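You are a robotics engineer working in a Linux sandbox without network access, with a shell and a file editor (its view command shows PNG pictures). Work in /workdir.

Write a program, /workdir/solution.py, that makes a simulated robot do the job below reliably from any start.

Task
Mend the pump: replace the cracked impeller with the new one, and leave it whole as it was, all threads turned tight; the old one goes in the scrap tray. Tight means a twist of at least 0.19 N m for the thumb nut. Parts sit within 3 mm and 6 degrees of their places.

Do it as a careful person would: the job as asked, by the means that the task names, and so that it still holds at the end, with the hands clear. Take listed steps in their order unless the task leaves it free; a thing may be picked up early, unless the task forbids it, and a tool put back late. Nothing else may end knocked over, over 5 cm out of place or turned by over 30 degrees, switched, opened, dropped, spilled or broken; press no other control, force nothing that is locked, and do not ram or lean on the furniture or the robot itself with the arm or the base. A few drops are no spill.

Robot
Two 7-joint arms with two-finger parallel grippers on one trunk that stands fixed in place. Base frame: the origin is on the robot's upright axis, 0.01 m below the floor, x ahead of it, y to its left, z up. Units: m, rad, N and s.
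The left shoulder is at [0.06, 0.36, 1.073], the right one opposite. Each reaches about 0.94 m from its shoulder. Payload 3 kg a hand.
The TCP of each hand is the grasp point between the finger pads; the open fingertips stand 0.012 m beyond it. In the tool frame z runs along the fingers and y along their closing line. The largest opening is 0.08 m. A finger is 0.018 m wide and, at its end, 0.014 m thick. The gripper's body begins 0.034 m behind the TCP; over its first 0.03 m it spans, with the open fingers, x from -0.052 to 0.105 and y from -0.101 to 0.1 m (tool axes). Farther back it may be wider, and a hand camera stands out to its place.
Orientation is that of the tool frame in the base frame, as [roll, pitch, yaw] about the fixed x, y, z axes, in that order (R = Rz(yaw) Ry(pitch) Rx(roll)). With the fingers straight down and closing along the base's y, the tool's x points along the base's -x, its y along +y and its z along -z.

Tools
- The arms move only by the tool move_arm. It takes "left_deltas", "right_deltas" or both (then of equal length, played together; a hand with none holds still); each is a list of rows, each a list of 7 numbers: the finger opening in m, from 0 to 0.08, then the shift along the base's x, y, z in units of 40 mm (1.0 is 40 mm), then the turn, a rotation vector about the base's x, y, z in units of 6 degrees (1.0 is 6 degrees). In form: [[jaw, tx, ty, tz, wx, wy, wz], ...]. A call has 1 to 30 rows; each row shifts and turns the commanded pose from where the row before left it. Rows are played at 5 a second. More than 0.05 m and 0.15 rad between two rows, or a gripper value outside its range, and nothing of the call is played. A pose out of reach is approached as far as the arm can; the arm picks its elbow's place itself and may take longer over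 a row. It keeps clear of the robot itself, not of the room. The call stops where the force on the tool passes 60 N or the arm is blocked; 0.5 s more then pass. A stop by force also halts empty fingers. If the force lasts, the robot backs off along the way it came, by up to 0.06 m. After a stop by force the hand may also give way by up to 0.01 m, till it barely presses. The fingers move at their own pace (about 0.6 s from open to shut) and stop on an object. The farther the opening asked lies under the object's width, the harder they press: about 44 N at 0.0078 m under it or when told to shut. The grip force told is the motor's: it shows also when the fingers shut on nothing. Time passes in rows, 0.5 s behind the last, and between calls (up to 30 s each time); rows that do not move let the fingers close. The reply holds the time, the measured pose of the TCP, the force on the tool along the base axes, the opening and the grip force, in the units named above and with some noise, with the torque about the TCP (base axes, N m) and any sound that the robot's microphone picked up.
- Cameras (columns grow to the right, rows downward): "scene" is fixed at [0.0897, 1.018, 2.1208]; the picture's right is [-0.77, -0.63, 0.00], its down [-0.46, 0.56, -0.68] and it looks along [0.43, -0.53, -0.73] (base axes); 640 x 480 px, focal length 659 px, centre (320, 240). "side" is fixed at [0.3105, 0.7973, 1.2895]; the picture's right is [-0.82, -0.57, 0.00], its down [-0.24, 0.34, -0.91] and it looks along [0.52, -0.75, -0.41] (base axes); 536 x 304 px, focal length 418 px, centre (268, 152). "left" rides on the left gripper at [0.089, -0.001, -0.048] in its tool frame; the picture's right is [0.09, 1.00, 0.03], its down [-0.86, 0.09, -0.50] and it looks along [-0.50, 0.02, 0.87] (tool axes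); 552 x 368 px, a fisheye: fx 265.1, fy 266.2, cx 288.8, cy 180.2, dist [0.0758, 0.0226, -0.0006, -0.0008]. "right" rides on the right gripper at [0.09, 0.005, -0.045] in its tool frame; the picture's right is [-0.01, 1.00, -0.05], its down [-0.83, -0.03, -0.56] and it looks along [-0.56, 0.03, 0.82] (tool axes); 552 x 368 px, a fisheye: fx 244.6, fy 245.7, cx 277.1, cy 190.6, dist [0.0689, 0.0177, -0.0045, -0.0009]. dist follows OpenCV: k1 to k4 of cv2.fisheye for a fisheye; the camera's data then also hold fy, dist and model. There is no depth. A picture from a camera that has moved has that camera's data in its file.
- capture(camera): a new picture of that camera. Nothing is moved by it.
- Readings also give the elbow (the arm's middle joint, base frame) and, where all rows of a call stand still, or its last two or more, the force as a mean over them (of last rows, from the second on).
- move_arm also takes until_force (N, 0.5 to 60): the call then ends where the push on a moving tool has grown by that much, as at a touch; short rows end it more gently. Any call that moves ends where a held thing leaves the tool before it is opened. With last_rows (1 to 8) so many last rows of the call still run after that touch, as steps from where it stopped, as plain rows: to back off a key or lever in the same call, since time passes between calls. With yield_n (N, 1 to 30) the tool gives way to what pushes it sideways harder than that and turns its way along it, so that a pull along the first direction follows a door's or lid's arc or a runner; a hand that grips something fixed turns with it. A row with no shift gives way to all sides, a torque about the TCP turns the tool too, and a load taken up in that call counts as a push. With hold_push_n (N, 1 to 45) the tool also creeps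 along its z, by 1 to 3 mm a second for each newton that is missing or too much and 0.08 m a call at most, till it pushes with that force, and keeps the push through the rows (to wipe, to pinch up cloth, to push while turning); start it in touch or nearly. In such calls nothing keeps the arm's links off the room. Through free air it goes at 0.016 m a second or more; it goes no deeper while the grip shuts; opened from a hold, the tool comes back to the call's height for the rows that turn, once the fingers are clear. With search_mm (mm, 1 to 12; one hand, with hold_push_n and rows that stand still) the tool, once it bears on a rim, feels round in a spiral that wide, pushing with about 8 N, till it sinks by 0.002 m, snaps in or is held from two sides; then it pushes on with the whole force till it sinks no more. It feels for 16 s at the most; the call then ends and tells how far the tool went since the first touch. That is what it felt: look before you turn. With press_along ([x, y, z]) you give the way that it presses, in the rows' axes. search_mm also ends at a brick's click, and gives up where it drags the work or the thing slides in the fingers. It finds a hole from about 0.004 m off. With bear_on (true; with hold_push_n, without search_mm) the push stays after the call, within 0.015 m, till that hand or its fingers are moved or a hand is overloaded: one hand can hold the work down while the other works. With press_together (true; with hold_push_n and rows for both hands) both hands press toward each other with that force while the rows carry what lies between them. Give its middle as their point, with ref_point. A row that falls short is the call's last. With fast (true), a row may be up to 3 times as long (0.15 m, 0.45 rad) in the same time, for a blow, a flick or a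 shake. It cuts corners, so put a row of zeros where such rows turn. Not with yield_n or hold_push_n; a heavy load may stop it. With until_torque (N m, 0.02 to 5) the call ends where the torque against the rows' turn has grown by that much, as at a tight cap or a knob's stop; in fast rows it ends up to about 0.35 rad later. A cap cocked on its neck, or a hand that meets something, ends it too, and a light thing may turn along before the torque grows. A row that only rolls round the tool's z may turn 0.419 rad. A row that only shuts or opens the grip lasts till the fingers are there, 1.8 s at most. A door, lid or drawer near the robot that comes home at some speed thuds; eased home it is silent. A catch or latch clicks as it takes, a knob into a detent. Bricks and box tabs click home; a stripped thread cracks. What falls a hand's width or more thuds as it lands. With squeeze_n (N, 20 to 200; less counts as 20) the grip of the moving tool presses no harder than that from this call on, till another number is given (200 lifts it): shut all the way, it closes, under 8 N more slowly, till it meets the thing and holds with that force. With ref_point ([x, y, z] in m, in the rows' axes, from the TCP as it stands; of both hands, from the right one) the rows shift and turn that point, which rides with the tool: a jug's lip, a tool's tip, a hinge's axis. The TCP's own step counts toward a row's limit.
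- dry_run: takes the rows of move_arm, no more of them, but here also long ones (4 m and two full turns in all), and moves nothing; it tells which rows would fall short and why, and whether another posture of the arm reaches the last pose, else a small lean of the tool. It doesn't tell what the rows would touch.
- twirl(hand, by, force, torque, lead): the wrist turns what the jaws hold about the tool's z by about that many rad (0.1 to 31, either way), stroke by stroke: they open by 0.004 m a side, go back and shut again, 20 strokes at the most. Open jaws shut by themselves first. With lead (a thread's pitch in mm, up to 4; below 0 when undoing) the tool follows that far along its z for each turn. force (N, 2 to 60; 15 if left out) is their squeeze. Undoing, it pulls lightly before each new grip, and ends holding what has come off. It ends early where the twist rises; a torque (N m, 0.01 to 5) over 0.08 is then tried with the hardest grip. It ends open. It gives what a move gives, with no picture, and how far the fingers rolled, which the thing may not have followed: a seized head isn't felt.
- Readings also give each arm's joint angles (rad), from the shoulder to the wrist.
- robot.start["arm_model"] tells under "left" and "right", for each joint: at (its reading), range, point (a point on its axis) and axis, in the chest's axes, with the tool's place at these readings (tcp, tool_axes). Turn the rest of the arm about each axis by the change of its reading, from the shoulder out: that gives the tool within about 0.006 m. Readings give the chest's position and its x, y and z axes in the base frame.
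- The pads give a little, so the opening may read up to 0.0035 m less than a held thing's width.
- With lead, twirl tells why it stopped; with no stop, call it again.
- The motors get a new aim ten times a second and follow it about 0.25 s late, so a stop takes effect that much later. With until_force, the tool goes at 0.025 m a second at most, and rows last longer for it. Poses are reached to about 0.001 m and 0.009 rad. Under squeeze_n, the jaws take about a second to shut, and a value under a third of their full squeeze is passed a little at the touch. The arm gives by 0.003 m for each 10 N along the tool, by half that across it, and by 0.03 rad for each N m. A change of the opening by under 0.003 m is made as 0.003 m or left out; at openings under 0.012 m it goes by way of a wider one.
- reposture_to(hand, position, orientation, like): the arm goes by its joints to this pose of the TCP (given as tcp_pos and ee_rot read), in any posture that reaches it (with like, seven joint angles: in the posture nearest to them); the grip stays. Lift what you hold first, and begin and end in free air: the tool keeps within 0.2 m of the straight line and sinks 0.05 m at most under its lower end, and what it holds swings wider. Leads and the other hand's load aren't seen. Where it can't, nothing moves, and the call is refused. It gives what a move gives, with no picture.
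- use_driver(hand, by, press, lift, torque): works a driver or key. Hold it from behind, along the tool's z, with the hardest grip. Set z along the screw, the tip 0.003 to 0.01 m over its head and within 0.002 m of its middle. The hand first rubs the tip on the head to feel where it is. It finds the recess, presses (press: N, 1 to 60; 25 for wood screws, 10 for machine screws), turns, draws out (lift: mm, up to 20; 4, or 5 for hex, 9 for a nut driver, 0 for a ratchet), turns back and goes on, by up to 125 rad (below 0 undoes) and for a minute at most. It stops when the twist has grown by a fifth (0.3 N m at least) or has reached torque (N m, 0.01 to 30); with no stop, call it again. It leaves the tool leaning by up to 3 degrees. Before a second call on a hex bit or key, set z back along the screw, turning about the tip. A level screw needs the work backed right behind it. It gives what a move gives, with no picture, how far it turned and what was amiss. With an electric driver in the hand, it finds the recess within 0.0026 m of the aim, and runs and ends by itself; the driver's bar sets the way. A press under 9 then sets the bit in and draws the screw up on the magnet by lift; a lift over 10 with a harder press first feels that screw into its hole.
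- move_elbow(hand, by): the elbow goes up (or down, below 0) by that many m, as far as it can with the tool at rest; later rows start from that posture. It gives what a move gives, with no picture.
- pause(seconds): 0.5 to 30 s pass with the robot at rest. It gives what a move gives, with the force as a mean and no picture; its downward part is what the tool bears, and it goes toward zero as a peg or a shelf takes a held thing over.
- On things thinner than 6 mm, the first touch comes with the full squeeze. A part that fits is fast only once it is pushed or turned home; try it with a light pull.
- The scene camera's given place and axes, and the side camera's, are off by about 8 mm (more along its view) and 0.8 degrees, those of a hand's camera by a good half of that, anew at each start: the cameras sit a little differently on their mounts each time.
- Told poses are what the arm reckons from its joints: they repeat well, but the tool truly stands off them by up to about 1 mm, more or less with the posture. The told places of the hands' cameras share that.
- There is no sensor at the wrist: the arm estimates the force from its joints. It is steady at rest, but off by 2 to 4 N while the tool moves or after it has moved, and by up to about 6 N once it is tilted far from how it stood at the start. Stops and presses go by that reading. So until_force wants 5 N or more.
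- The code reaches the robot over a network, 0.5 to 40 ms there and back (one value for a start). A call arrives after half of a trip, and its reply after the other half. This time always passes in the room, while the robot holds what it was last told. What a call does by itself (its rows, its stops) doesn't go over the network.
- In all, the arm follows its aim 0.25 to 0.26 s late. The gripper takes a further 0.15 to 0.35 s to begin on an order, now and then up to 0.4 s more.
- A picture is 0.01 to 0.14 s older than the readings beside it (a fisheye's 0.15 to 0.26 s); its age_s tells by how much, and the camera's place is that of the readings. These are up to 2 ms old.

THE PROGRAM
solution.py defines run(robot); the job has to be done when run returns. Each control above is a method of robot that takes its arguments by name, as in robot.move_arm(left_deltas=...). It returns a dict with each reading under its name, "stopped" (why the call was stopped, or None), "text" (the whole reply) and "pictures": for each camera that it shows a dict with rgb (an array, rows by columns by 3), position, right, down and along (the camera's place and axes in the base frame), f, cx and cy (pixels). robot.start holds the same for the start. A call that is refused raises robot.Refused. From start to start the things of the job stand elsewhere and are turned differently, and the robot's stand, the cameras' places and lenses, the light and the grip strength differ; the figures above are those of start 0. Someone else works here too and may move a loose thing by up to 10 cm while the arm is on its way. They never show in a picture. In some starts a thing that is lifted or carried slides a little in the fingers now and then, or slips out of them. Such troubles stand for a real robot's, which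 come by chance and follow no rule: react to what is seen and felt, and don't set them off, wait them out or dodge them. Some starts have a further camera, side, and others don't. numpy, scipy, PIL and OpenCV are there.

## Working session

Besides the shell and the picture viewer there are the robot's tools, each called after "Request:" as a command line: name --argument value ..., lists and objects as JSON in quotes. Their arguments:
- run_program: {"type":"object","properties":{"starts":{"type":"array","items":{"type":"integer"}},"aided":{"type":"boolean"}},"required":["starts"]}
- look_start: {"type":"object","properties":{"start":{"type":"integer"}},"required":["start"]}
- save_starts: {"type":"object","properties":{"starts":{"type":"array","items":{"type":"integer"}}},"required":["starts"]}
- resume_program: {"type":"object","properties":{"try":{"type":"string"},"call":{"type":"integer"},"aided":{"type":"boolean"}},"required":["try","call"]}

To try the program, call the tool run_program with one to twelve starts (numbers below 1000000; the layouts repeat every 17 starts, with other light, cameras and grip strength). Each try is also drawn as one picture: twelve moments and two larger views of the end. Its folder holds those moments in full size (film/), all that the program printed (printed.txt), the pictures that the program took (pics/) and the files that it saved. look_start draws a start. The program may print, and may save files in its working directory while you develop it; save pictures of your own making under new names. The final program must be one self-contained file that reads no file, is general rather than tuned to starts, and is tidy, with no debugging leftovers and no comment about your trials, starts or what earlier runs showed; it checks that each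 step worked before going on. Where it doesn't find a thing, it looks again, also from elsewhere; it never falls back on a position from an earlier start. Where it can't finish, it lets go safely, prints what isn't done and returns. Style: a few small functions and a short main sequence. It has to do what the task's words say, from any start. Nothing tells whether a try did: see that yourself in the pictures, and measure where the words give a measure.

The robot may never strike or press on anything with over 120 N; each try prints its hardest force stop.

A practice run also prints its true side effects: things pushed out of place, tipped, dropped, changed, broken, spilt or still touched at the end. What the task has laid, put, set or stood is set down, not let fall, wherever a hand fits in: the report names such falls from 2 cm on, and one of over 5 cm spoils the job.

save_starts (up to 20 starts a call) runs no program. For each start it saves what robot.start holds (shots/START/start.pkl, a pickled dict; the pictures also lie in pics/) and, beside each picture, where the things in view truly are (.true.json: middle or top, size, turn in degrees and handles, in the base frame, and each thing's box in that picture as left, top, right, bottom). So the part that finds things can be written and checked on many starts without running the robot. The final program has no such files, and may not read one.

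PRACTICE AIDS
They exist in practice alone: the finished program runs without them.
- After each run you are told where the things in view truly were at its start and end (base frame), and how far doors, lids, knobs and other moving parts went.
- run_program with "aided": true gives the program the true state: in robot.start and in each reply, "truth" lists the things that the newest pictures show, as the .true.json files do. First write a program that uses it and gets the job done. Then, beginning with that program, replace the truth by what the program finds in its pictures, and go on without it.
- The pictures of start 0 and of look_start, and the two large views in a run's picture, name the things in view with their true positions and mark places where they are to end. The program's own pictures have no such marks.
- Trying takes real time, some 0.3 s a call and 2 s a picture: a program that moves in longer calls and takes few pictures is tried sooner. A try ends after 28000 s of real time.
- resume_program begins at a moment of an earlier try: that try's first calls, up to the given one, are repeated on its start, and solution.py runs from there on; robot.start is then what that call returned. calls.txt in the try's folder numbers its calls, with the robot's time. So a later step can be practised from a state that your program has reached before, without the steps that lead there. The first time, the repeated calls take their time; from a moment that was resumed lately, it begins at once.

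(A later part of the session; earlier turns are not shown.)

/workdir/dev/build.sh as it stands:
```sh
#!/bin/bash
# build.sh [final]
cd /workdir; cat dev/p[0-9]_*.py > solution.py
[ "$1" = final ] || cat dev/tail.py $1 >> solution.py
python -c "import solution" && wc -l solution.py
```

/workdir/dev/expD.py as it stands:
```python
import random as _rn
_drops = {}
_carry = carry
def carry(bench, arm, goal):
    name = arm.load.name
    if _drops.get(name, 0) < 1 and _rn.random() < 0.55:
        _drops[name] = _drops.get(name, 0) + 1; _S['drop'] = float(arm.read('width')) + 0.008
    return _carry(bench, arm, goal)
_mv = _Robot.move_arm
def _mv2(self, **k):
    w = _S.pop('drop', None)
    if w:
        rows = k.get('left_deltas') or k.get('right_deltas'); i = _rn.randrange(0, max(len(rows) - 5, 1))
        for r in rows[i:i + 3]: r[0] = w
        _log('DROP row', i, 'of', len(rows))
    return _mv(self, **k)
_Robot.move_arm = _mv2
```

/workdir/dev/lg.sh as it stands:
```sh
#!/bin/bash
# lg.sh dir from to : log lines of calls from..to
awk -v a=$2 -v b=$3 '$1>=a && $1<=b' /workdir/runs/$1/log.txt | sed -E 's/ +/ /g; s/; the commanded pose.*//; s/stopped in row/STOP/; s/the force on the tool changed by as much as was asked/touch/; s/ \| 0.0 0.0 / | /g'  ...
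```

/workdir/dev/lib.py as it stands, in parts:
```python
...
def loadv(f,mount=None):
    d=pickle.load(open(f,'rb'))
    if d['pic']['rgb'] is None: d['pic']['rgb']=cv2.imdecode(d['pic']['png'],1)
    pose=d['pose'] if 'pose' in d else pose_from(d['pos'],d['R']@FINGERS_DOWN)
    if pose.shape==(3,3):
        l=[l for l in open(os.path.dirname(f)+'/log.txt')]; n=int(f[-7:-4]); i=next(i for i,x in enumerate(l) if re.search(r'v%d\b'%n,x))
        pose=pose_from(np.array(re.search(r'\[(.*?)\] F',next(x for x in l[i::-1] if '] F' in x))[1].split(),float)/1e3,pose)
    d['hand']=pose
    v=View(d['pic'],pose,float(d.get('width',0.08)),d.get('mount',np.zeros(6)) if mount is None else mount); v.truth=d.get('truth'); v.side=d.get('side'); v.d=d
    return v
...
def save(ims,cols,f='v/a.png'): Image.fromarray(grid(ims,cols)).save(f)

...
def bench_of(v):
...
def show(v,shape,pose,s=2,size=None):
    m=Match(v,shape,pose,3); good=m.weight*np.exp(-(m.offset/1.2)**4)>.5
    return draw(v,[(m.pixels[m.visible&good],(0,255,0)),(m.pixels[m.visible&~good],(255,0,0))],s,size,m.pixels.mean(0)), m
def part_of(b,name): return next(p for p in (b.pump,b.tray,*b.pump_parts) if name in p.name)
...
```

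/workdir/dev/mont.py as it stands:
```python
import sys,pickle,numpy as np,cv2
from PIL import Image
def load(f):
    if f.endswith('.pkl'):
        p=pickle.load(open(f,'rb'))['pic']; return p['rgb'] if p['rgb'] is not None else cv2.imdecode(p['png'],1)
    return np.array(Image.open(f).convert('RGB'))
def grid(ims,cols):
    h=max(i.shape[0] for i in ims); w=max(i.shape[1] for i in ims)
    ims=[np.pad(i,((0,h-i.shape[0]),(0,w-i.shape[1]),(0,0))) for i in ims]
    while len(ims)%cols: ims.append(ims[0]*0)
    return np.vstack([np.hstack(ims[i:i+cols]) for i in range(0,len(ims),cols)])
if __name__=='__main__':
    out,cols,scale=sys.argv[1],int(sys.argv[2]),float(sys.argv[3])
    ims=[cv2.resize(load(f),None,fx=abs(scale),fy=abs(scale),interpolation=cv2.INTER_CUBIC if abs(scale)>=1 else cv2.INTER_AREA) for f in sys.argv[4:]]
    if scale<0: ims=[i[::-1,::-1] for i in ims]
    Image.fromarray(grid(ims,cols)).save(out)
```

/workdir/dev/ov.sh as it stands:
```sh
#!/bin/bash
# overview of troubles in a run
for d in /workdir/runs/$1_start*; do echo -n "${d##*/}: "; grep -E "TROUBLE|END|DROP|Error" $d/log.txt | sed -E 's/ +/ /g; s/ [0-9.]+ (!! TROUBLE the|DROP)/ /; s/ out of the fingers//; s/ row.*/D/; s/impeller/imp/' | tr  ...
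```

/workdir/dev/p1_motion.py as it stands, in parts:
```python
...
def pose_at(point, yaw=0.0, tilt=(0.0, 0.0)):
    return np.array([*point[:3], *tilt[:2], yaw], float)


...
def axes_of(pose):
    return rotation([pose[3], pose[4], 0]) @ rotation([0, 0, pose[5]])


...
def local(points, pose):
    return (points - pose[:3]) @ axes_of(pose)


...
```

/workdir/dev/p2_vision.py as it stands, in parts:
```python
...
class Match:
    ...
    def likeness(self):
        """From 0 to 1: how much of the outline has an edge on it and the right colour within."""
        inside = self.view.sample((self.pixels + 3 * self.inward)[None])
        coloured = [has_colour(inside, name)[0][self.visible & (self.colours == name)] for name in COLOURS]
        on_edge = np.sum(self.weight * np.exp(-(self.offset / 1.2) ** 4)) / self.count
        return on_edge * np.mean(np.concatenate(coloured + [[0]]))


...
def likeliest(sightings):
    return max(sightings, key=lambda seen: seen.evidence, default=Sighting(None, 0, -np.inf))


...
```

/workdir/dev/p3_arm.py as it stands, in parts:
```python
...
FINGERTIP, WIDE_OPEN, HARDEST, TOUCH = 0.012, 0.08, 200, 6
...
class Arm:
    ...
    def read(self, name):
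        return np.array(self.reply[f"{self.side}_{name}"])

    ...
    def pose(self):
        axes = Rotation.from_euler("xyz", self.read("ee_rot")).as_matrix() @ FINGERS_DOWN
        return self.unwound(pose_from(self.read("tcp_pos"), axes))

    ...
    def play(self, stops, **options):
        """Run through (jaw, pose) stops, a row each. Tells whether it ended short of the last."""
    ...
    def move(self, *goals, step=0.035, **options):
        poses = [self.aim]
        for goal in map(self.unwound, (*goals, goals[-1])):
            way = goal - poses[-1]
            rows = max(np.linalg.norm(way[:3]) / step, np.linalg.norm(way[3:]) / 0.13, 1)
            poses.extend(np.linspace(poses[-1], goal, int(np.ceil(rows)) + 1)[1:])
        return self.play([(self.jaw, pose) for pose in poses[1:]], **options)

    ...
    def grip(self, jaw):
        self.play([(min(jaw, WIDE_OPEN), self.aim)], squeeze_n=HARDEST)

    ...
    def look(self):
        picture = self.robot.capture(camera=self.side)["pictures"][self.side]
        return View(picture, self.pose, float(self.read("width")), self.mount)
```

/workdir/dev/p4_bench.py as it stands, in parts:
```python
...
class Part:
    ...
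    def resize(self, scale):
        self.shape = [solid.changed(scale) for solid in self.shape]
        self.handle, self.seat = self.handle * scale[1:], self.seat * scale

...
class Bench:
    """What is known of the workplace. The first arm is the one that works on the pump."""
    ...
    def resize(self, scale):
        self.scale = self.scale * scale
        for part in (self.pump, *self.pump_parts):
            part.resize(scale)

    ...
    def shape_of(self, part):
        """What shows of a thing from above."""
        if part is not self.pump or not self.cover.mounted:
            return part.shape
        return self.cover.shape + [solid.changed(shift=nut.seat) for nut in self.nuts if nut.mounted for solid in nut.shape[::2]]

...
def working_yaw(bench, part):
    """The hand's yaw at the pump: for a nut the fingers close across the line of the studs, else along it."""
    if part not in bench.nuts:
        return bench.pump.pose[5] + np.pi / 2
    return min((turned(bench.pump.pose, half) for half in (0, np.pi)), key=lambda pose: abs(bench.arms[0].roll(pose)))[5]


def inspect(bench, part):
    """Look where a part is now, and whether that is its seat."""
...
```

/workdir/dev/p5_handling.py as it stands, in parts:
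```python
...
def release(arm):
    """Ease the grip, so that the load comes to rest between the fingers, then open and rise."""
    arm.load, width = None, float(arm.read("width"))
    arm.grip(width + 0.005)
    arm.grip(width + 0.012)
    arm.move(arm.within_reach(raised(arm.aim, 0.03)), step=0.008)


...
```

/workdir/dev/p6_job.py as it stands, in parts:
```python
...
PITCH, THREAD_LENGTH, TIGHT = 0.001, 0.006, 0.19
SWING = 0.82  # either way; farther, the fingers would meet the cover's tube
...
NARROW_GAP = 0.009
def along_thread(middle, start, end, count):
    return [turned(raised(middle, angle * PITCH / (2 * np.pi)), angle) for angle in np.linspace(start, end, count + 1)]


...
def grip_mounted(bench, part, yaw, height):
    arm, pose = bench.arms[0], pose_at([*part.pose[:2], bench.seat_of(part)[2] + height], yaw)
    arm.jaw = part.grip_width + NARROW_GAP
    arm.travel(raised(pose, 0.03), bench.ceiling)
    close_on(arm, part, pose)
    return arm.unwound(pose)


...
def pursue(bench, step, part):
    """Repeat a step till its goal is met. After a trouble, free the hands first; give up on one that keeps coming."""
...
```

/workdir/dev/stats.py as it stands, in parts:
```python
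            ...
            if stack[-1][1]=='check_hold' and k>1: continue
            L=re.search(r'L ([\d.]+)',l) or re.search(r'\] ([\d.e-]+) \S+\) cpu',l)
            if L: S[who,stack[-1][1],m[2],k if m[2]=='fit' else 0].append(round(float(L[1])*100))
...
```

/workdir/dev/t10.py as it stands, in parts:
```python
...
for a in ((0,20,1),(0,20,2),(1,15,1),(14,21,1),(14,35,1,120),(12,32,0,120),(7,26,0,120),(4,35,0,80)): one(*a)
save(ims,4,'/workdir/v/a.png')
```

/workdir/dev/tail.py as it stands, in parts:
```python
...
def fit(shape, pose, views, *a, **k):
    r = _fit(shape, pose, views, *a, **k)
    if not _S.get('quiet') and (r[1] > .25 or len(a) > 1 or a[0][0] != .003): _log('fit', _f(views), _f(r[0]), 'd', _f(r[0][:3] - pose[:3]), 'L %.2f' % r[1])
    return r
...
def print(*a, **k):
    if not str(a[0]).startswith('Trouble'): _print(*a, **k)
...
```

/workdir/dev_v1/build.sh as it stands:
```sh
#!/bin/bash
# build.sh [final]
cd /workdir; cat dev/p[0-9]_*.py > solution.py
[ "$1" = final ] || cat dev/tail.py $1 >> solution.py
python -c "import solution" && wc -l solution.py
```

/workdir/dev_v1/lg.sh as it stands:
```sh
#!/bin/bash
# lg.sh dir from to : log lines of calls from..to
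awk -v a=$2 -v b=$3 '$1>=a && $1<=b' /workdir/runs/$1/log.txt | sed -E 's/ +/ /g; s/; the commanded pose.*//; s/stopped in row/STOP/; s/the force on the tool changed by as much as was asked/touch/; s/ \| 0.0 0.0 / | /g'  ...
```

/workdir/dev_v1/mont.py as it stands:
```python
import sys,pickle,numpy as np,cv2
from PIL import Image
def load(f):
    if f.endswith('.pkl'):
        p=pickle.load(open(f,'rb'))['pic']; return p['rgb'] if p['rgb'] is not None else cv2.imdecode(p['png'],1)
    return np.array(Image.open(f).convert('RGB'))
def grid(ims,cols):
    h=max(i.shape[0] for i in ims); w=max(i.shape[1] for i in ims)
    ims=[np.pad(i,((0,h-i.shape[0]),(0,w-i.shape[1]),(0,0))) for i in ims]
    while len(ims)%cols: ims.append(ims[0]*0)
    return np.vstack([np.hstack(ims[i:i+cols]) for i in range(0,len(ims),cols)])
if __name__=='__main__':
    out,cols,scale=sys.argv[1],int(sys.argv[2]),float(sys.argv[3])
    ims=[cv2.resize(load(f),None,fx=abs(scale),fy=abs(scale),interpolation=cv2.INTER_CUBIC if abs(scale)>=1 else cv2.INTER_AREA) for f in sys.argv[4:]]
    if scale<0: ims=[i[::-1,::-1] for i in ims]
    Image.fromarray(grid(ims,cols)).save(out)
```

Request:
run_program --starts '[2,10,12,5,6,7,9,11]' --aided true

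```text
start 2: the program ran to its end; ended at 2013 s after 821 calls; force stops 0; side effects: none; picture: runs/017_start2/film.png
truly, at the start (base frame, m): drain pump middle [0.804, 0.262, 0.837], turned -119.0 degrees; new impeller middle [0.655, 0.153, 0.796], turned 49.0 degrees; pump cover middle [0.8, 0.264, 0.886], turned -119.0 degrees; thumb nut middle [0.823, 0.307, 0.881], turned -119.0 degrees; thumb nut middle [0.776, 0.221, 0.881], turned -119.0 degrees; scrap tray top [0.91, 0.036, 0.792], turned 116.0 degrees
truly, at the end (base frame, m): drain pump middle [0.803, 0.261, 0.837], turned -119.0 degrees; new impeller middle [0.799, 0.263, 0.864], turned -33.0 degrees; pump cover middle [0.799, 0.263, 0.886], turned -119.0 degrees; thumb nut middle [0.822, 0.306, 0.881], turned 87.0 degrees; thumb nut middle [0.775, 0.22, 0.881], turned 25.0 degrees; cracked impeller middle [0.889, 0.057, 0.81], turned -100.0 degrees; scrap tray top [0.91, 0.036, 0.792], turned 116.0 degrees
Not done: put aside (right nut).

start 10: the program ran to its end; ended at 906 s after 453 calls; force stops 0; side effects: none; picture: runs/017_start10/film.png
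truly, at the start (base frame, m): drain pump middle [0.809, -0.068, 0.786], turned -60.0 degrees; new impeller middle [0.74, -0.265, 0.756], turned 158.0 degrees; pump cover middle [0.804, -0.071, 0.835], turned -60.0 degrees; thumb nut middle [0.78, -0.028, 0.83], turned -60.0 degrees; thumb nut middle [0.829, -0.114, 0.83], turned -60.0 degrees; scrap tray top [0.94, -0.296, 0.742], turned -157.0 degrees; orange t-shirt middle [0.839, 0.335, 0.764], its own corners (two of the hem, then the upper outer ends) [[0.862, 0.258, 0.733], [0.837, 0.327, 0.733], [0.924, 0.405, 0.733], [0.777, 0.264, 0.733]], the middle of its top edge [0.842, 0.422, 0.737], 20% lying open
truly, at the end (base frame, m): drain pump middle [0.809, -0.069, 0.786], turned -59.0 degrees; new impeller middle [0.805, -0.072, 0.814], turned 159.0 degrees; pump cover middle [0.805, -0.071, 0.835], turned -59.0 degrees; thumb nut middle [0.779, -0.029, 0.83], turned -116.0 degrees; thumb nut middle [0.83, -0.114, 0.83], turned 157.0 degrees; cracked impeller middle [0.921, -0.304, 0.759], turned -83.0 degrees; scrap tray top [0.94, -0.296, 0.742], turned -157.0 degrees
The pump is mended.

start 12: the program ran to its end; ended at 1444 s after 538 calls; force stops 0; side effects: dp cover was dropped, not set down; picture: runs/017_start12/film.png
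truly, at the start (base frame, m): drain pump middle [0.668, 0.273, 0.862], turned -59.0 degrees; new impeller middle [0.586, 0.038, 0.825], turned 133.0 degrees; pump cover middle [0.662, 0.27, 0.913], turned -59.0 degrees; thumb nut middle [0.633, 0.319, 0.908], turned -59.0 degrees; thumb nut middle [0.692, 0.222, 0.908], turned -59.0 degrees; scrap tray top [0.809, 0.085, 0.815], turned -95.0 degrees; scrap tray middle [0.809, 0.085, 0.824], turned -95.0 degrees; blue work board middle [0.701, 0.246, 0.806], turned -76.0 degrees
truly, at the end (base frame, m): drain pump middle [0.667, 0.273, 0.862], turned -58.0 degrees; new impeller middle [0.561, 0.065, 0.82], turned 92.0 degrees; pump cover middle [0.525, 0.23, 0.826], turned -70.0 degrees; thumb nut middle [0.602, 0.404, 0.819], turned -88.0 degrees; thumb nut middle [0.683, 0.084, 0.819], turned -29.0 degrees; cracked impeller middle [0.662, 0.27, 0.89], turned -60.0 degrees; scrap tray top [0.809, 0.085, 0.815], turned -95.0 degrees
Not done: scrap (cracked impeller), mount (new impeller), mount (cover), mount (left nut), mount (right nut), put back (pump).

start 5: the program ran to its end; ended at 1064 s after 500 calls; force stops 0; side effects: none; picture: runs/017_start5/film.png
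truly, at the start (base frame, m): drain pump middle [0.765, 0.057, 0.853], turned -113.0 degrees; new impeller middle [0.608, -0.065, 0.822], turned 151.0 degrees; pump cover middle [0.76, 0.059, 0.902], turned -113.0 degrees; thumb nut middle [0.78, 0.107, 0.896], turned -113.0 degrees; thumb nut middle [0.739, 0.012, 0.896], turned -113.0 degrees; scrap tray top [0.759, -0.205, 0.809], turned 56.0 degrees; scrap tray middle [0.759, -0.205, 0.818], turned 56.0 degrees; blue work board middle [0.747, -0.023, 0.8], turned -100.0 degrees
truly, at the end (base frame, m): drain pump middle [0.772, 0.082, 0.853], turned -110.0 degrees; new impeller middle [0.767, 0.084, 0.88], turned 175.0 degrees; pump cover middle [0.768, 0.084, 0.902], turned -110.0 degrees; thumb nut middle [0.77, 0.135, 0.896], turned -177.0 degrees; thumb nut middle [0.749, 0.035, 0.896], turned 159.0 degrees; cracked impeller middle [0.765, -0.236, 0.826], turned -81.0 degrees; scrap tray top [0.758, -0.205, 0.809], turned 56.0 degrees
Not done: mount (left nut).

start 6: the program ran to its end; ended at 938 s after 418 calls; force stops 0; side effects: none; picture: runs/017_start6/film.png
truly, at the start (base frame, m): drain pump middle [0.778, 0.219, 0.802], turned -114.0 degrees; new impeller middle [0.773, 0.007, 0.77], turned -2.0 degrees; pump cover middle [0.772, 0.221, 0.851], turned -114.0 degrees; thumb nut middle [0.795, 0.271, 0.846], turned -114.0 degrees; thumb nut middle [0.75, 0.171, 0.846], turned -114.0 degrees; scrap tray top [0.884, 0.029, 0.756], turned 85.0 degrees
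truly, at the end (base frame, m): drain pump middle [0.779, 0.219, 0.802], turned -116.0 degrees; new impeller middle [0.774, 0.221, 0.829], turned 27.0 degrees; pump cover middle [0.774, 0.221, 0.851], turned -116.0 degrees; thumb nut middle [0.797, 0.271, 0.846], turned -32.0 degrees; thumb nut middle [0.75, 0.172, 0.846], turned 84.0 degrees; cracked impeller middle [0.866, 0.01, 0.774], turned -106.0 degrees; scrap tray top [0.885, 0.028, 0.756], turned 85.0 degrees
The pump is mended.

start 7: the program ran to its end; ended at 1516 s after 575 calls; force stops 0; side effects: none; picture: runs/017_start7/film.png
truly, at the start (base frame, m): drain pump middle [0.794, 0.323, 0.802], turned -101.0 degrees; new impeller middle [0.653, 0.006, 0.76], turned -162.0 degrees; pump cover middle [0.788, 0.324, 0.853], turned -101.0 degrees; thumb nut middle [0.799, 0.38, 0.848], turned -101.0 degrees; thumb nut middle [0.778, 0.269, 0.848], turned -101.0 degrees; scrap tray top [0.831, 0.13, 0.756], turned 15.0 degrees
truly, at the end (base frame, m): drain pump middle [0.794, 0.325, 0.802], turned -101.0 degrees; new impeller middle [0.653, 0.0, 0.76], turned -141.0 degrees; pump cover middle [0.585, 0.139, 0.761], turned -101.0 degrees; thumb nut middle [0.596, 0.358, 0.75], turned -32.0 degrees; thumb nut middle [0.645, 0.27, 0.75], turned 110.0 degrees; cracked impeller middle [0.788, 0.325, 0.831], turned -101.0 degrees; scrap tray top [0.832, 0.13, 0.756], turned 15.0 degrees
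Not done: scrap (cracked impeller), mount (new impeller), mount (cover), mount (left nut), mount (right nut), put back (pump).

start 9: the program ran to its end; ended at 1677 s after 660 calls; force stops 0; side effects: none; picture: runs/017_start9/film.png
truly, at the start (base frame, m): drain pump middle [0.768, -0.013, 0.851], turned -73.0 degrees; new impeller middle [0.656, -0.246, 0.818], turned -167.0 degrees; pump cover middle [0.763, -0.014, 0.902], turned -73.0 degrees; thumb nut middle [0.748, 0.036, 0.897], turned -73.0 degrees; thumb nut middle [0.778, -0.064, 0.897], turned -73.0 degrees; scrap tray top [0.807, -0.249, 0.803], turned -102.0 degrees; scrap tray middle [0.807, -0.249, 0.811], turned -102.0 degrees
truly, at the end (base frame, m): drain pump middle [0.768, -0.013, 0.851], turned -74.0 degrees; new impeller middle [0.763, -0.014, 0.879], turned -152.0 degrees; pump cover middle [0.763, -0.015, 0.902], turned -74.0 degrees; thumb nut middle [0.748, 0.036, 0.897], turned -22.0 degrees; thumb nut middle [0.643, -0.236, 0.811], turned 75.0 degrees; cracked impeller middle [0.794, -0.213, 0.822], turned -95.0 degrees; scrap tray top [0.807, -0.248, 0.803], turned -102.0 degrees
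Not done: put aside (right nut), mount (right nut).

start 11: the program ran to its end; ended at 984 s after 554 calls; force stops 0; side effects: none; picture: runs/017_start11/film.png
truly, at the start (base frame, m): drain pump middle [0.735, 0.276, 0.78], turned -98.0 degrees; new impeller middle [0.736, 0.052, 0.749], turned -40.0 degrees; pump cover middle [0.73, 0.277, 0.829], turned -98.0 degrees; thumb nut middle [0.737, 0.327, 0.824], turned -98.0 degrees; thumb nut middle [0.723, 0.227, 0.824], turned -98.0 degrees; scrap tray top [0.87, -0.043, 0.735], turned -141.0 degrees; scrap tray middle [0.87, -0.043, 0.744], turned -141.0 degrees; blue work board middle [0.792, 0.157, 0.726], turned -84.0 degrees
truly, at the end (base frame, m): drain pump middle [0.736, 0.276, 0.78], turned -98.0 degrees; new impeller middle [0.731, 0.277, 0.808], turned -126.0 degrees; pump cover middle [0.731, 0.276, 0.829], turned -98.0 degrees; thumb nut middle [0.611, 0.239, 0.732], turned 103.0 degrees; thumb nut middle [0.723, 0.227, 0.824], turned 141.0 degrees; cracked impeller middle [0.844, -0.058, 0.753], turned -117.0 degrees; scrap tray top [0.87, -0.043, 0.735], turned -141.0 degrees
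Not done: mount (left nut).
```

```bash
cd /workdir; dev/ov.sh 017
```

```text
017_start10:  135 D; 136 cover slipped; 428 pump isn't where it was; 453 906.0 END cpu 34;
017_start11:  58 D; 59 left nut slipped; 137 D; 138 cover slipped; 163 D; 186 D; 187 new imp slipped; 205 new imp has moved; 270 left nut slipped; 284 left nut is out of reach; 290 left nut is out of reach; 296 left nut is out of reach; 302 left nut is out of reach; 308 left nut is out of reach; 322 D; 323 right nut slipped; 554 983.8 END cpu 73;
017_start12:  65 D; 66 left nut slipped; 153 D; 154 cover slipped; 179 D; 180 cracked imp slipped; 222 cracked imp can't be found; 262 cracked imp can't be found; 302 cracked imp can't be found; 342 cracked imp can't be found; 382 cracked imp can't be found; 396 D; 397 new imp slipped; 426 left arm doesn't reach its goal; 451 left arm doesn't reach its goal; 477 left arm doesn't reach its goal; 502 left arm doesn't reach its goal; 527 left arm doesn't reach its goal; 538 1443.9 END cpu 384;
017_start2:  62 D; 63 left nut slipped; 107 D; 108 right nut slipped; 129 right nut slipped; 185 right nut can't be found; 243 right nut can't be found; 305 right nut can't be found; 363 right nut can't be found; 373 right nut has moved; 425 right nut can't be found; 479 D; 480 new imp slipped; 685 right nut can't be found; 821 2013.0 END cpu 513;
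017_start5:  58 fingers lost the left nut; 121 right nut slipped; 159 D; 160 cracked imp slipped; 247 D; 248 cover slipped; 289 D; 290 left nut slipped; 306 left nut isn't between the fingers; 320 left nut isn't between the fingers; 334 left nut isn't between the fingers; 348 left nut isn't between the fingers; 362 left nut isn't between the fingers; 378 D; 379 right nut slipped; 500 1063.6 END cpu 85;
017_start6:  107 D; 108 right nut slipped; 202 D; 203 new imp slipped; 249 D; 250 cover slipped; 418 937.6 END cpu 57;
017_start7:  68 D; 69 left nut slipped; 91 left nut slipped; 205 D; 206 cracked imp slipped; 252 cracked imp can't be found; 296 cracked imp can't be found; 340 cracked imp can't be found; 384 cracked imp can't be found; 428 cracked imp can't be found; 443 D; 444 new imp slipped; 471 left arm doesn't reach its goal; 495 left arm doesn't reach its goal; 518 left arm doesn't reach its goal; 541 left arm doesn't reach its goal; 564 left arm doesn't reach its goal; 575 1516.0 END cpu 379;
017_start9:  73 D; 74 left nut slipped; 153 D; 154 right nut slipped; 170 right nut has moved; 180 right nut has moved; 190 right nut has moved; 200 right nut has moved; 210 right nut has moved; 244 D; 245 cracked imp slipped; 271 D; 272 new imp slipped; 457 right nut can't be found; 503 right nut can't be found; 549 right nut can't be found; 595 right nut can't be found; 637 right nut can't be found; 660 1677.3 END cpu 409;
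```

```bash
cd /workdir && cat > dev/lq.sh <<'E'
#!/bin/bash
# brief log: no moves, no poor fits
/workdir/dev/lg.sh $1 $2 $3 200 | grep -vE " \. [lr] |(inspect|locate|carry|free_hands|check_hold|pick_up|move_clear|set_down) " | sed -E 's/ d \[[^]]*\]//; s/^ ([0-9]+) [0-9.]+/\1/; s/ (cracked |new )?impeller/ imp/; s/(left|right|thumb) nut/nut/; s/([0-9])\.[0-9]([] ])/\1\2/g; s/ cpu.*//' | awk '!($2=="fit" && $1==p && pf==$3){print} {p=$1; pf=$3}' | cut -c1-${4:-100}
E
chmod +x dev/lq.sh; echo == 12; dev/lq.sh 017_start12 176 190; echo == 7; dev/lq.sh 017_start7 206 216; echo == 11; dev/lq.sh 017_start11 270 284; echo == 5; dev/lq.sh 017_start5 290 306; echo == 9;  dev/lq.sh 017_start9 154 170; echo == 2; dev/lq.sh 017_start2 108 145
```

```text
== 12
179 TRUE imp [662. 270. 917.] foot 0.898 yaw -59 tilt 0
179 fit (v35) [662 270 898 | -0 0 -58] L 0.76
179 best_landing left imp -> (1.695 [804 103 851 | 0 -0 10])
179 DROP row 0 of 17
180 !! TROUBLE the imp slipped out of the fingers
184 scrap imp
186 sight_tray v36 ([810 85 810 | -5] 0.8962 2707)
188 sight_pump (v37) ([662 270 893 | -58] 0.9229 160.7)
190 fit (v38) [808 101 841 | -0 0 -80] L 0.00
== 7
206 !! TROUBLE the imp slipped out of the fingers
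210 scrap imp
212 sight_tray v47 ([832 129 752 | -75] 0.9104 2836)
214 sight_pump (v48) ([788 324 834 | -101] 0.8936 155.5)
216 fit (v49) [810 131 782 | 0 0 -104] L 0.00
== 11
270 !! TROUBLE the nut slipped out of the fingers
274 mount nut
276 TRUE nut [611. 239. 732.] foot 0.715 yaw 103 tilt 44
276 sight_pump (v68) ([730 277 810 | -98] 0.9499 133.9)
278 fit (v69) [647 317 822 | -0 -1 -3] L 0.00
280 fit (v69 v70) [647 316 821 | -0 0 -3] L 0.00
280 sight_part nut (v69 v70) ([606 243 726 | 28 28 2] 0.4591 28.16)
282 fit (v71) [607 242 725 | 29 29 2] L 0.76
284 fit (v71 v72) [607 242 726 | 30 29 2] L 0.69
284 sight_part nut (v71 v72) ([607 243 726 | 32 30 -2] 0.6851 67.79)
284 best_grasp left nut -> None
284 best_grasp right nut -> None
284 !! TROUBLE the nut is out of reach
== 5
290 !! TROUBLE the nut slipped out of the fingers
294 mount nut
296 TRUE nut [781. 131. 897.] foot 0.889 yaw 178 tilt 0
296 sight_pump (v73) ([774 79 883 | -115] 0.7561 94.87)
298 fit (v74) [799 126 917 | 0 0 -116] L 0.00
300 fit (v74 v75) [799 127 916 | 0 0 -116] L 0.01
300 sight_part nut (v74 v75) ([781 131 889 | 0 0 3] 0.8887 83.6)
300 best_grasp left nut -> [781 131 903 | -101]
300 best_grasp left nut -> [781 131 903 | -101]
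302 fit (v74 v75 v76) [781 131 889 | 0 0 3] L 0.88
302 close_on left nut [781 131 903 | -101]
304 lower left -> -0.0001128
306 !! TROUBLE the nut isn't between the fingers
== 9
154 !! TROUBLE the nut slipped out of the fingers
158 put_aside nut
160 TRUE nut [ 724. -220. 807.] foot 0.799 yaw -13 tilt 180
160 sight_pump (v32) ([743 -22 882 | -74] 0.8737 119.3)
162 fit (v33) [674 -154 827 | -0 0 46] L 0.00
164 fit (v33 v34) [674 -154 827 | -0 0 46] L 0.00
164 sight_part nut (v33 v34) ([723 -218 815 | -47 -172 149] 0.7348 94.79)
166 fit (v35) [724 -218 815 | 19 -177 -166] L 0.69
168 fit (v35 v36) [723 -219 816 | -14 -178 171] L 0.66
168 sight_part nut (v35 v36) ([723 -219 816 | 72 -163 -133] 0.6462 75.46)
168 best_grasp right nut -> [723 -219 817 | 11 22 150]
168 best_grasp right nut -> [723 -219 817 | 11 22 150]
170 fit (v35 v36 v37) [723 -219 815 | 21 178 165] L 0.51
170 !! TROUBLE the nut has moved
== 2
108 !! TROUBLE the nut slipped out of the fingers
112 put_aside nut
114 TRUE nut [749. 134. 798.] foot 0.781 yaw -66 tilt 45
114 sight_pump (v19) ([799 263 866 | -117] 0.886 119)
116 fit (v20) [742 140 827 | -0 -0 62] L 0.01
118 fit (v20 v21) [742 142 826 | -0 -0 62] L 0.02
118 sight_part nut (v20 v21) ([749 139 790 | 43 -5 9] 0.7126 68.91)
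118 best_grasp left nut -> [748 130 805 | 43 -5 -95]
118 best_grasp left nut -> [748 130 805 | 43 -5 -95]
120 fit (v20 v21 v22) [749 140 791 | 43 -5 9] L 0.74
120 close_on left nut [748 131 806 | 43 -5 -95]
122 lower left -> 0.0004328
128 TRUE nut [746. 117. 817.] foot 0 yaw -66 tilt 45
128 fit (v23) [746 122 810 | 43 -5 9] L 0.74
128 best_landing left nut -> (0.4243 [742 136 805 | -0 0 62])
129 !! TROUBLE the nut slipped out of the fingers
133 put_aside nut
135 TRUE nut [736. 353. 796.] foot 0.788 yaw 74 tilt 0
135 TRUE nut [757. 146. 800.] foot 0.786 yaw -55 tilt 90
135 sight_pump (v24) ([799 263 866 | -117] 0.8976 121.3)
137 fit (v25) [746 122 837 | 42 -5 11] L 0.00
139 fit (v25 v26) [746 123 837 | 42 -5 11] L 0.00
139 sight_part nut (v25 v26) ([750 142 800 | -50 75 -11] 0.468 31.91)
141 fit (v27) [750 142 800 | -50 75 -11] L 0.41
143 fit (v27 v28) [749 141 801 | -52 76 -10] L 0.44
143 sight_part nut (v27 v28) ([749 141 801 | -53 77 -12] 0.4453 27.76)
145 sight_part nut (v29) ([459 -213 797 | -22 101 14] 0.6077 28.31)
```

```bash
cd /workdir && cat > dev/sv.py <<'E'
# sv.py run_dir:view:part[:size] ... shows the last logged fit that used this view
from lib import *
ims=[]
for a in sys.argv[1:]:
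    d,n,who,*size=a.split(':'); d='/workdir/runs/'+d; size=int(size[0]) if size else 80
    L=[l for l in open(d+'/log.txt') if re.search(r'\bv%s\b'%n,l) and '[' in l and ('pump' in who)==('sight_pump' in l)]
    lk=lambda l: float((re.search(r'L ([\d.]+)',l) or re.search(r'\] ([\d.e-]+) ',l))[1])
    p=np.array(re.search(r'\[(.*?)\]',max(L,key=lk))[1].replace('|','').split(),float); p=np.r_[p[:3]/1e3,np.radians(p[3:])]
    v=loadv(f'{d}/v{int(n):03d}.pkl'); b=bench_of(v); part=part_of(b,who)
    im,m=show(v,b.shape_of(part),p,250/size,size); ims.append(cv2.resize(im,(250,250)))
    e=np.sum(m.weight*np.exp(-(m.offset/1.2)**4))/m.count; print(a,'L %.2f edge %.2f'%(m.likeness(),e))
save(ims,min(4,len(ims)),'/workdir/v/a.png')
E
cd dev; python sv.py 017_start11:71:nut:160 017_start5:76:nut:200 017_start9:37:nut:140 017_start9:36:nut 017_start2:27:nut 017_start2:28:nut 017_start2:29:nut 017_start11:69:nut; ./lg.sh 017_start5 44 59 120 | grep -v " 2 \["; ./lg.sh 017_start5 303 306
```

```text
017_start11:71:nut:160 L 0.77 edge 0.78
017_start5:76:nut:200 L 0.88 edge 0.90
017_start9:37:nut:140 L 0.24 edge 0.43
017_start9:36:nut L 0.63 edge 0.64
017_start2:27:nut L 0.38 edge 0.40
017_start2:28:nut L 0.48 edge 0.50
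017_start2:29:nut L 0.61 edge 0.63
017_start11:69:nut L 0.48 edge 0.49
 44 113.7 . l 3 [781.7 106.9 908.8] F [ 5.2 -0.2 -2.7] Tz 0.07 w 24.0 66.3 
 44 113.7 comes_free left 1.4 -> False
 46 124.8 . l 30 squeeze=200 [783.6 107.4 909.1] F [8.4 0.6 2. ] Tz 0.09 w 23.8 66.9 
 47 125.9 . l 3 [782.5 108.2 909.0] F [ 7.4 2. -2.4] Tz 0.09 w 23.8 67.2 
 47 125.9 comes_free left 1.4 -> False
 49 137.2 . l 30 squeeze=200 [783.4 110.3 908.9] F [ 4.8 4.1 -0.3] Tz -0.09 w 24.0 67.3 
 50 138.4 . l 3 [783.0 110.6 908.9] F [ 5.1 4.2 -4.6] Tz -0.11 w 24.0 67.1 
 50 138.4 comes_free left 1.4 -> False
 52 149.9 . l 30 squeeze=200 [784.9 114.0 908.7] F [ 7.8 7.8 -0.6] Tz 0.01 w 23.8 67.5 
 53 151.0 . l 3 [784.5 114.0 909.0] F [ 6.2 7.4 -4.7] Tz 0.02 w 23.8 67.0 
 53 151.0 comes_free left 1.4 -> False
 55 161.8 . l 30 squeeze=200 [787.0 118.4 908.7] F [11.9 10.9 -1.3] Tz -0.15 w 23.8 66.7 
 56 162.9 . l 3 [785.8 118.4 909.4] F [ 7.5 10.4 -2.8] Tz -0.14 w 23.8 66.7 
 56 162.9 comes_free left 1.4 -> False
 58 173.4 . l 30 squeeze=200 [781.6 108.0 907.8] F [-1.1 -1.8 0.8] Tz -0.3 w 0.0 50.9 STOP 30 (left hand): the held thin
 58 173.4 !! TROUBLE the fingers lost the left nut
 58 173.4 free_hands 
 59 174.5 . l 1 squeeze=200 [781.4 107.6 907.7] F [-2.2 -0.9 -1.3] Tz -0.33 w 7.9 0.4 
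 303 705.6 . l 2 [781.5 131.0 933.0] F [-1.2 1.5 0.9] Tz -0.1 w 41.0 0.2 
 304 709.5 . l 17 until_f=6 [781.2 131.6 903.3] F [0.6 2.8 1.4] Tz 0.12 w 41.0 0.1 
 304 709.5 lower left -> -0.0001128
 305 710.5 . l 2 [781.2 131.6 903.4] F [0.6 2.6 1.4] Tz 0.13 w 41.0 0.0 
 306 716.0 . l 1 squeeze=200 [782.3 132.2 904.1] F [2.6 1.4 1.7] Tz 0.02 w 28.8 67.4 
 306 716.0 !! TROUBLE the left nut isn't between the fingers
 306 716.0 free_hands 
```

View /workdir/v/a.png

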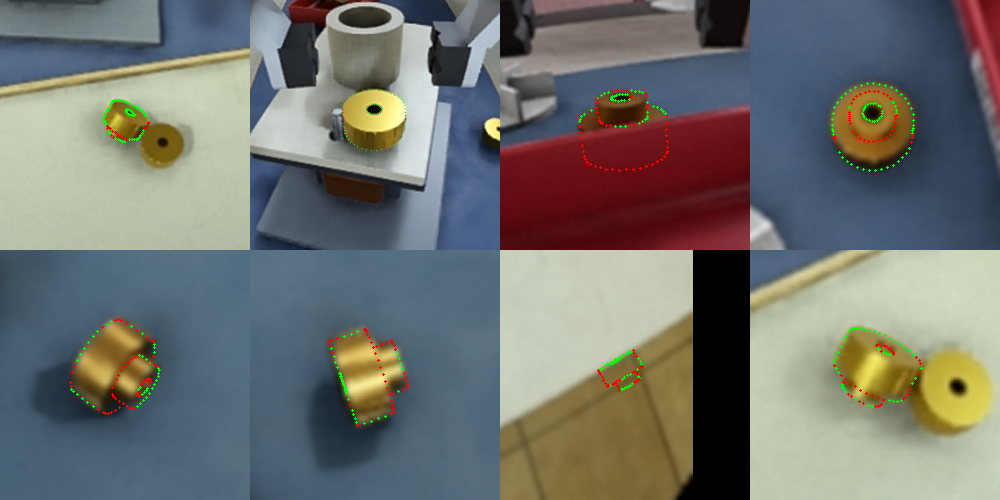

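```bash
cd /workdir
cat > dev/expE.py <<'E'
def _run(robot):
    bench = Bench(robot)
    pursue(bench, take_stock, bench.pump); pursue(bench, draw_near, bench.pump)
    arm = bench.arms[0]
    for nut in bench.nuts:
        inspect(bench, nut)
        middle = grip_mounted(bench, nut, working_yaw(bench, nut), FINGERTIP + THREAD_LENGTH + .0015)
        op = nut.grip_width + NARROW_GAP
        def rel(p): return '(%.1f,%.1f)' % tuple(local(p[:3], middle)[:2] * 1e3)
        def where():
            arm.grip(op); arm.move(middle); v = arm.look()
            nut.pose = likeliest(fit(nut.shape, nut.pose + pose_at([x, y, 0]), [v], [.004, .004, .001]) for x in (-.004, 0, .004) for y in (-.004, 0, .004)).pose
            return rel(nut.pose)
        out = [where()]
        for name in 'ABCD':
            middle = pose_at([*nut.pose[:2], middle[2]], middle[5])
            back = along_thread(middle, SWING, -SWING, 4); on = along_thread(middle, -SWING, SWING, 13 if name == 'C' else 4)
            arm.move(back[0])
            if name == 'B': back += back[-1:] * 3; on += on[-1:] * 3
            stops = [(op, p) for p in back] + [(0., p) for p in on]
            out.append(name)
            if name == 'D':
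                for k in range(2):
                    for part in (stops[1:5], stops[5:6], stops[6:], stops[:1]):
                        arm.play(part); out.append(rel(arm.pose) + 'F%.0f,%.0f' % tuple((arm.read('force') @ axes_of(middle))[:2]))
            else:
                for k in range(2 if name == 'A' else 6): arm.play(stops * (3 if name == 'A' else 1))
                out.append('h' + rel(arm.pose))
            out.append(where())
        print(*out)
        release(arm)
E
dev/build.sh dev/expE.py
```

```text
1419 solution.py
```

Request:
run_program --starts '[5,12,8]'

```text
start 5: the program ran to its end; ended at 324 s after 130 calls; force stops 0; side effects: dp nut0 was turned back after it was tightened; picture: runs/018_start5/film.png
truly, at the start (base frame, m): drain pump middle [0.765, 0.057, 0.853], turned -113.0 degrees; new impeller middle [0.608, -0.065, 0.822], turned 151.0 degrees; pump cover middle [0.76, 0.059, 0.902], turned -113.0 degrees; thumb nut middle [0.78, 0.107, 0.896], turned -113.0 degrees; thumb nut middle [0.739, 0.012, 0.896], turned -113.0 degrees; scrap tray top [0.759, -0.205, 0.809], turned 56.0 degrees; scrap tray middle [0.759, -0.205, 0.818], turned 56.0 degrees; blue work board middle [0.747, -0.023, 0.8], turned -100.0 degrees
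truly, at the end (base frame, m): drain pump middle [0.763, 0.057, 0.853], turned -112.0 degrees; new impeller middle [0.608, -0.065, 0.822], turned 151.0 degrees; pump cover middle [0.759, 0.058, 0.902], turned -112.0 degrees; thumb nut middle [0.778, 0.106, 0.901], turned -31.0 degrees; thumb nut middle [0.739, 0.011, 0.901], turned -23.0 degrees; cracked impeller middle [0.759, 0.058, 0.88], turned -112.0 degrees; scrap tray top [0.759, -0.205, 0.809], turned 56.0 degrees; blue work board middle [0.747, -0.023, 0.8], turned -100.0 degrees; scrap tray middle [0.759, -0.205, 0.818], turned 56.0 degrees; drain pump leaflet middle [1.037, -0.086, 0.928], turned -97.0 degrees
(-1.0,-0.0) A h(0.2,-0.2) (0.6,-0.2) B h(0.0,0.9) (-0.9,0.0) C h(-0.0,-0.1) (0.2,-0.1) D (-0.4,0.3)F-1,-0 (0.1,0.0)F-1,-1 (0.2,0.5)F1,-1 (0.2,0.5)F1,-1 (0.2,0.5)F-0,-2 (0.1,0.1)F-1,-1 (0.2,0.5)F0,0 (0.2,0.5)F1,-0 (-0.3,0.1)
(-0.8,-0.0) A h(0.6,-2.7) (1.9,-1.5) B h(-0.2,0.1) (1.2,-0.2) C h(-0.3,0.8) (0.7,0.2) D (-0.0,0.1)F-0,-0 (-0.7,-0.4)F-1,-2 (-0.6,1.4)F-2,4 (-0.6,1.4)F-0,-2 (0.7,0.1)F0,-1 (-0.1,-0.4)F-2,-4 (-0.2,1.9)F-0,3 (-0.2,1.9)F-0,-1 (-0.2,0.6)

start 12: the program ran to its end; ended at 323 s after 132 calls; force stops 0; side effects: dp nut0 was turned back after it was tightened; picture: runs/018_start12/film.png
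truly, at the start (base frame, m): drain pump middle [0.668, 0.273, 0.862], turned -59.0 degrees; new impeller middle [0.586, 0.038, 0.825], turned 133.0 degrees; pump cover middle [0.662, 0.27, 0.913], turned -59.0 degrees; thumb nut middle [0.633, 0.319, 0.908], turned -59.0 degrees; thumb nut middle [0.692, 0.222, 0.908], turned -59.0 degrees; scrap tray top [0.809, 0.085, 0.815], turned -95.0 degrees; scrap tray middle [0.809, 0.085, 0.824], turned -95.0 degrees; blue work board middle [0.701, 0.246, 0.806], turned -76.0 degrees
truly, at the end (base frame, m): drain pump middle [0.667, 0.274, 0.862], turned -59.0 degrees; new impeller middle [0.586, 0.038, 0.825], turned 133.0 degrees; pump cover middle [0.662, 0.271, 0.913], turned -59.0 degrees; thumb nut middle [0.632, 0.319, 0.913], turned 26.0 degrees; thumb nut middle [0.691, 0.222, 0.913], turned 17.0 degrees; cracked impeller middle [0.662, 0.27, 0.89], turned -59.0 degrees; scrap tray top [0.809, 0.085, 0.815], turned -95.0 degrees; blue work board middle [0.701, 0.246, 0.806], turned -76.0 degrees; scrap tray middle [0.809, 0.085, 0.824], turned -95.0 degrees; drain pump leaflet middle [0.965, 0.347, 0.933], turned -78.0 degrees
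(0.1,0.0) A h(-0.2,-0.3) (-0.3,0.2) B h(-0.2,-1.0) (0.3,-0.4) C h(-0.6,-0.7) (-0.0,-0.1) D (-0.2,-0.5)F-0,0 (-0.0,-0.6)F1,1 (0.0,-0.2)F2,1 (-0.1,-0.1)F2,1 (0.0,-0.2)F1,1 (-0.2,-0.3)F-0,1 (-0.2,-0.2)F1,1 (-0.2,-0.2)F1,1 (-0.5,0.0)
(-1.4,0.2) A h(0.2,-2.1) (1.3,-1.0) B h(-0.2,-0.2) (0.5,-0.1) C h(-0.6,0.3) (-0.3,0.4) D (0.2,-0.6)F3,1 (-0.1,-0.6)F1,0 (-0.0,-0.2)F1,1 (-0.1,-0.2)F1,1 (0.3,-0.1)F2,-0 (-0.3,-0.2)F1,-1 (-0.4,-0.6)F1,1 (-0.3,-0.3)F1,2 (-0.0,-0.4)

start 8: the program ran to its end; ended at 333 s after 132 calls; force stops 0; side effects: dp nut0 was turned back after it was tightened; picture: runs/018_start8/film.png
truly, at the start (base frame, m): drain pump middle [0.787, -0.102, 0.844], turned -65.0 degrees; new impeller middle [0.692, -0.247, 0.812], turned -80.0 degrees; pump cover middle [0.782, -0.105, 0.893], turned -65.0 degrees; thumb nut middle [0.759, -0.055, 0.888], turned -65.0 degrees; thumb nut middle [0.805, -0.155, 0.888], turned -65.0 degrees; scrap tray top [0.812, -0.29, 0.797], turned 50.0 degrees; blue work board middle [0.795, -0.08, 0.789], turned -99.0 degrees
truly, at the end (base frame, m): drain pump middle [0.788, -0.103, 0.844], turned -65.0 degrees; new impeller middle [0.692, -0.247, 0.812], turned -80.0 degrees; pump cover middle [0.783, -0.105, 0.893], turned -65.0 degrees; thumb nut middle [0.76, -0.055, 0.893], turned 20.0 degrees; thumb nut middle [0.806, -0.155, 0.893], turned 14.0 degrees; scrap tray top [0.812, -0.29, 0.797], turned 50.0 degrees; blue work board middle [0.795, -0.08, 0.789], turned -99.0 degrees; scrap tray middle [0.812, -0.29, 0.805], turned 50.0 degrees; drain pump leaflet middle [1.076, -0.098, 0.917], turned -98.0 degrees
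(-0.2,-0.3) A h(-0.4,-0.8) (0.2,-0.7) B h(-0.4,-0.6) (0.9,-0.4) C h(-0.4,0.4) (1.1,-0.2) D (-0.4,0.3)F1,1 (-0.9,-0.0)F-1,-1 (-0.9,1.5)F-0,3 (-0.9,1.5)F1,-1 (-1.1,-0.3)F0,-0 (-0.5,-0.2)F1,-0 (-0.6,1.6)F1,6 (-0.6,1.7)F1,0 (-1.4,0.5)
(-0.1,-0.2) A h(-0.5,-0.6) (-0.1,-0.1) B h(-0.5,-0.3) (-0.1,-0.2) C h(-0.8,-0.3) (-0.4,0.2) D (-1.2,0.1)F1,0 (-0.2,0.2)F2,0 (-0.1,-0.3)F0,-1 (-0.3,0.1)F-0,-0 (-0.8,0.4)F0,-0 (-0.4,0.6)F1,1 (-0.5,-0.6)F2,-5 (-0.4,-0.7)F1,0 (0.2,-0.6)
```

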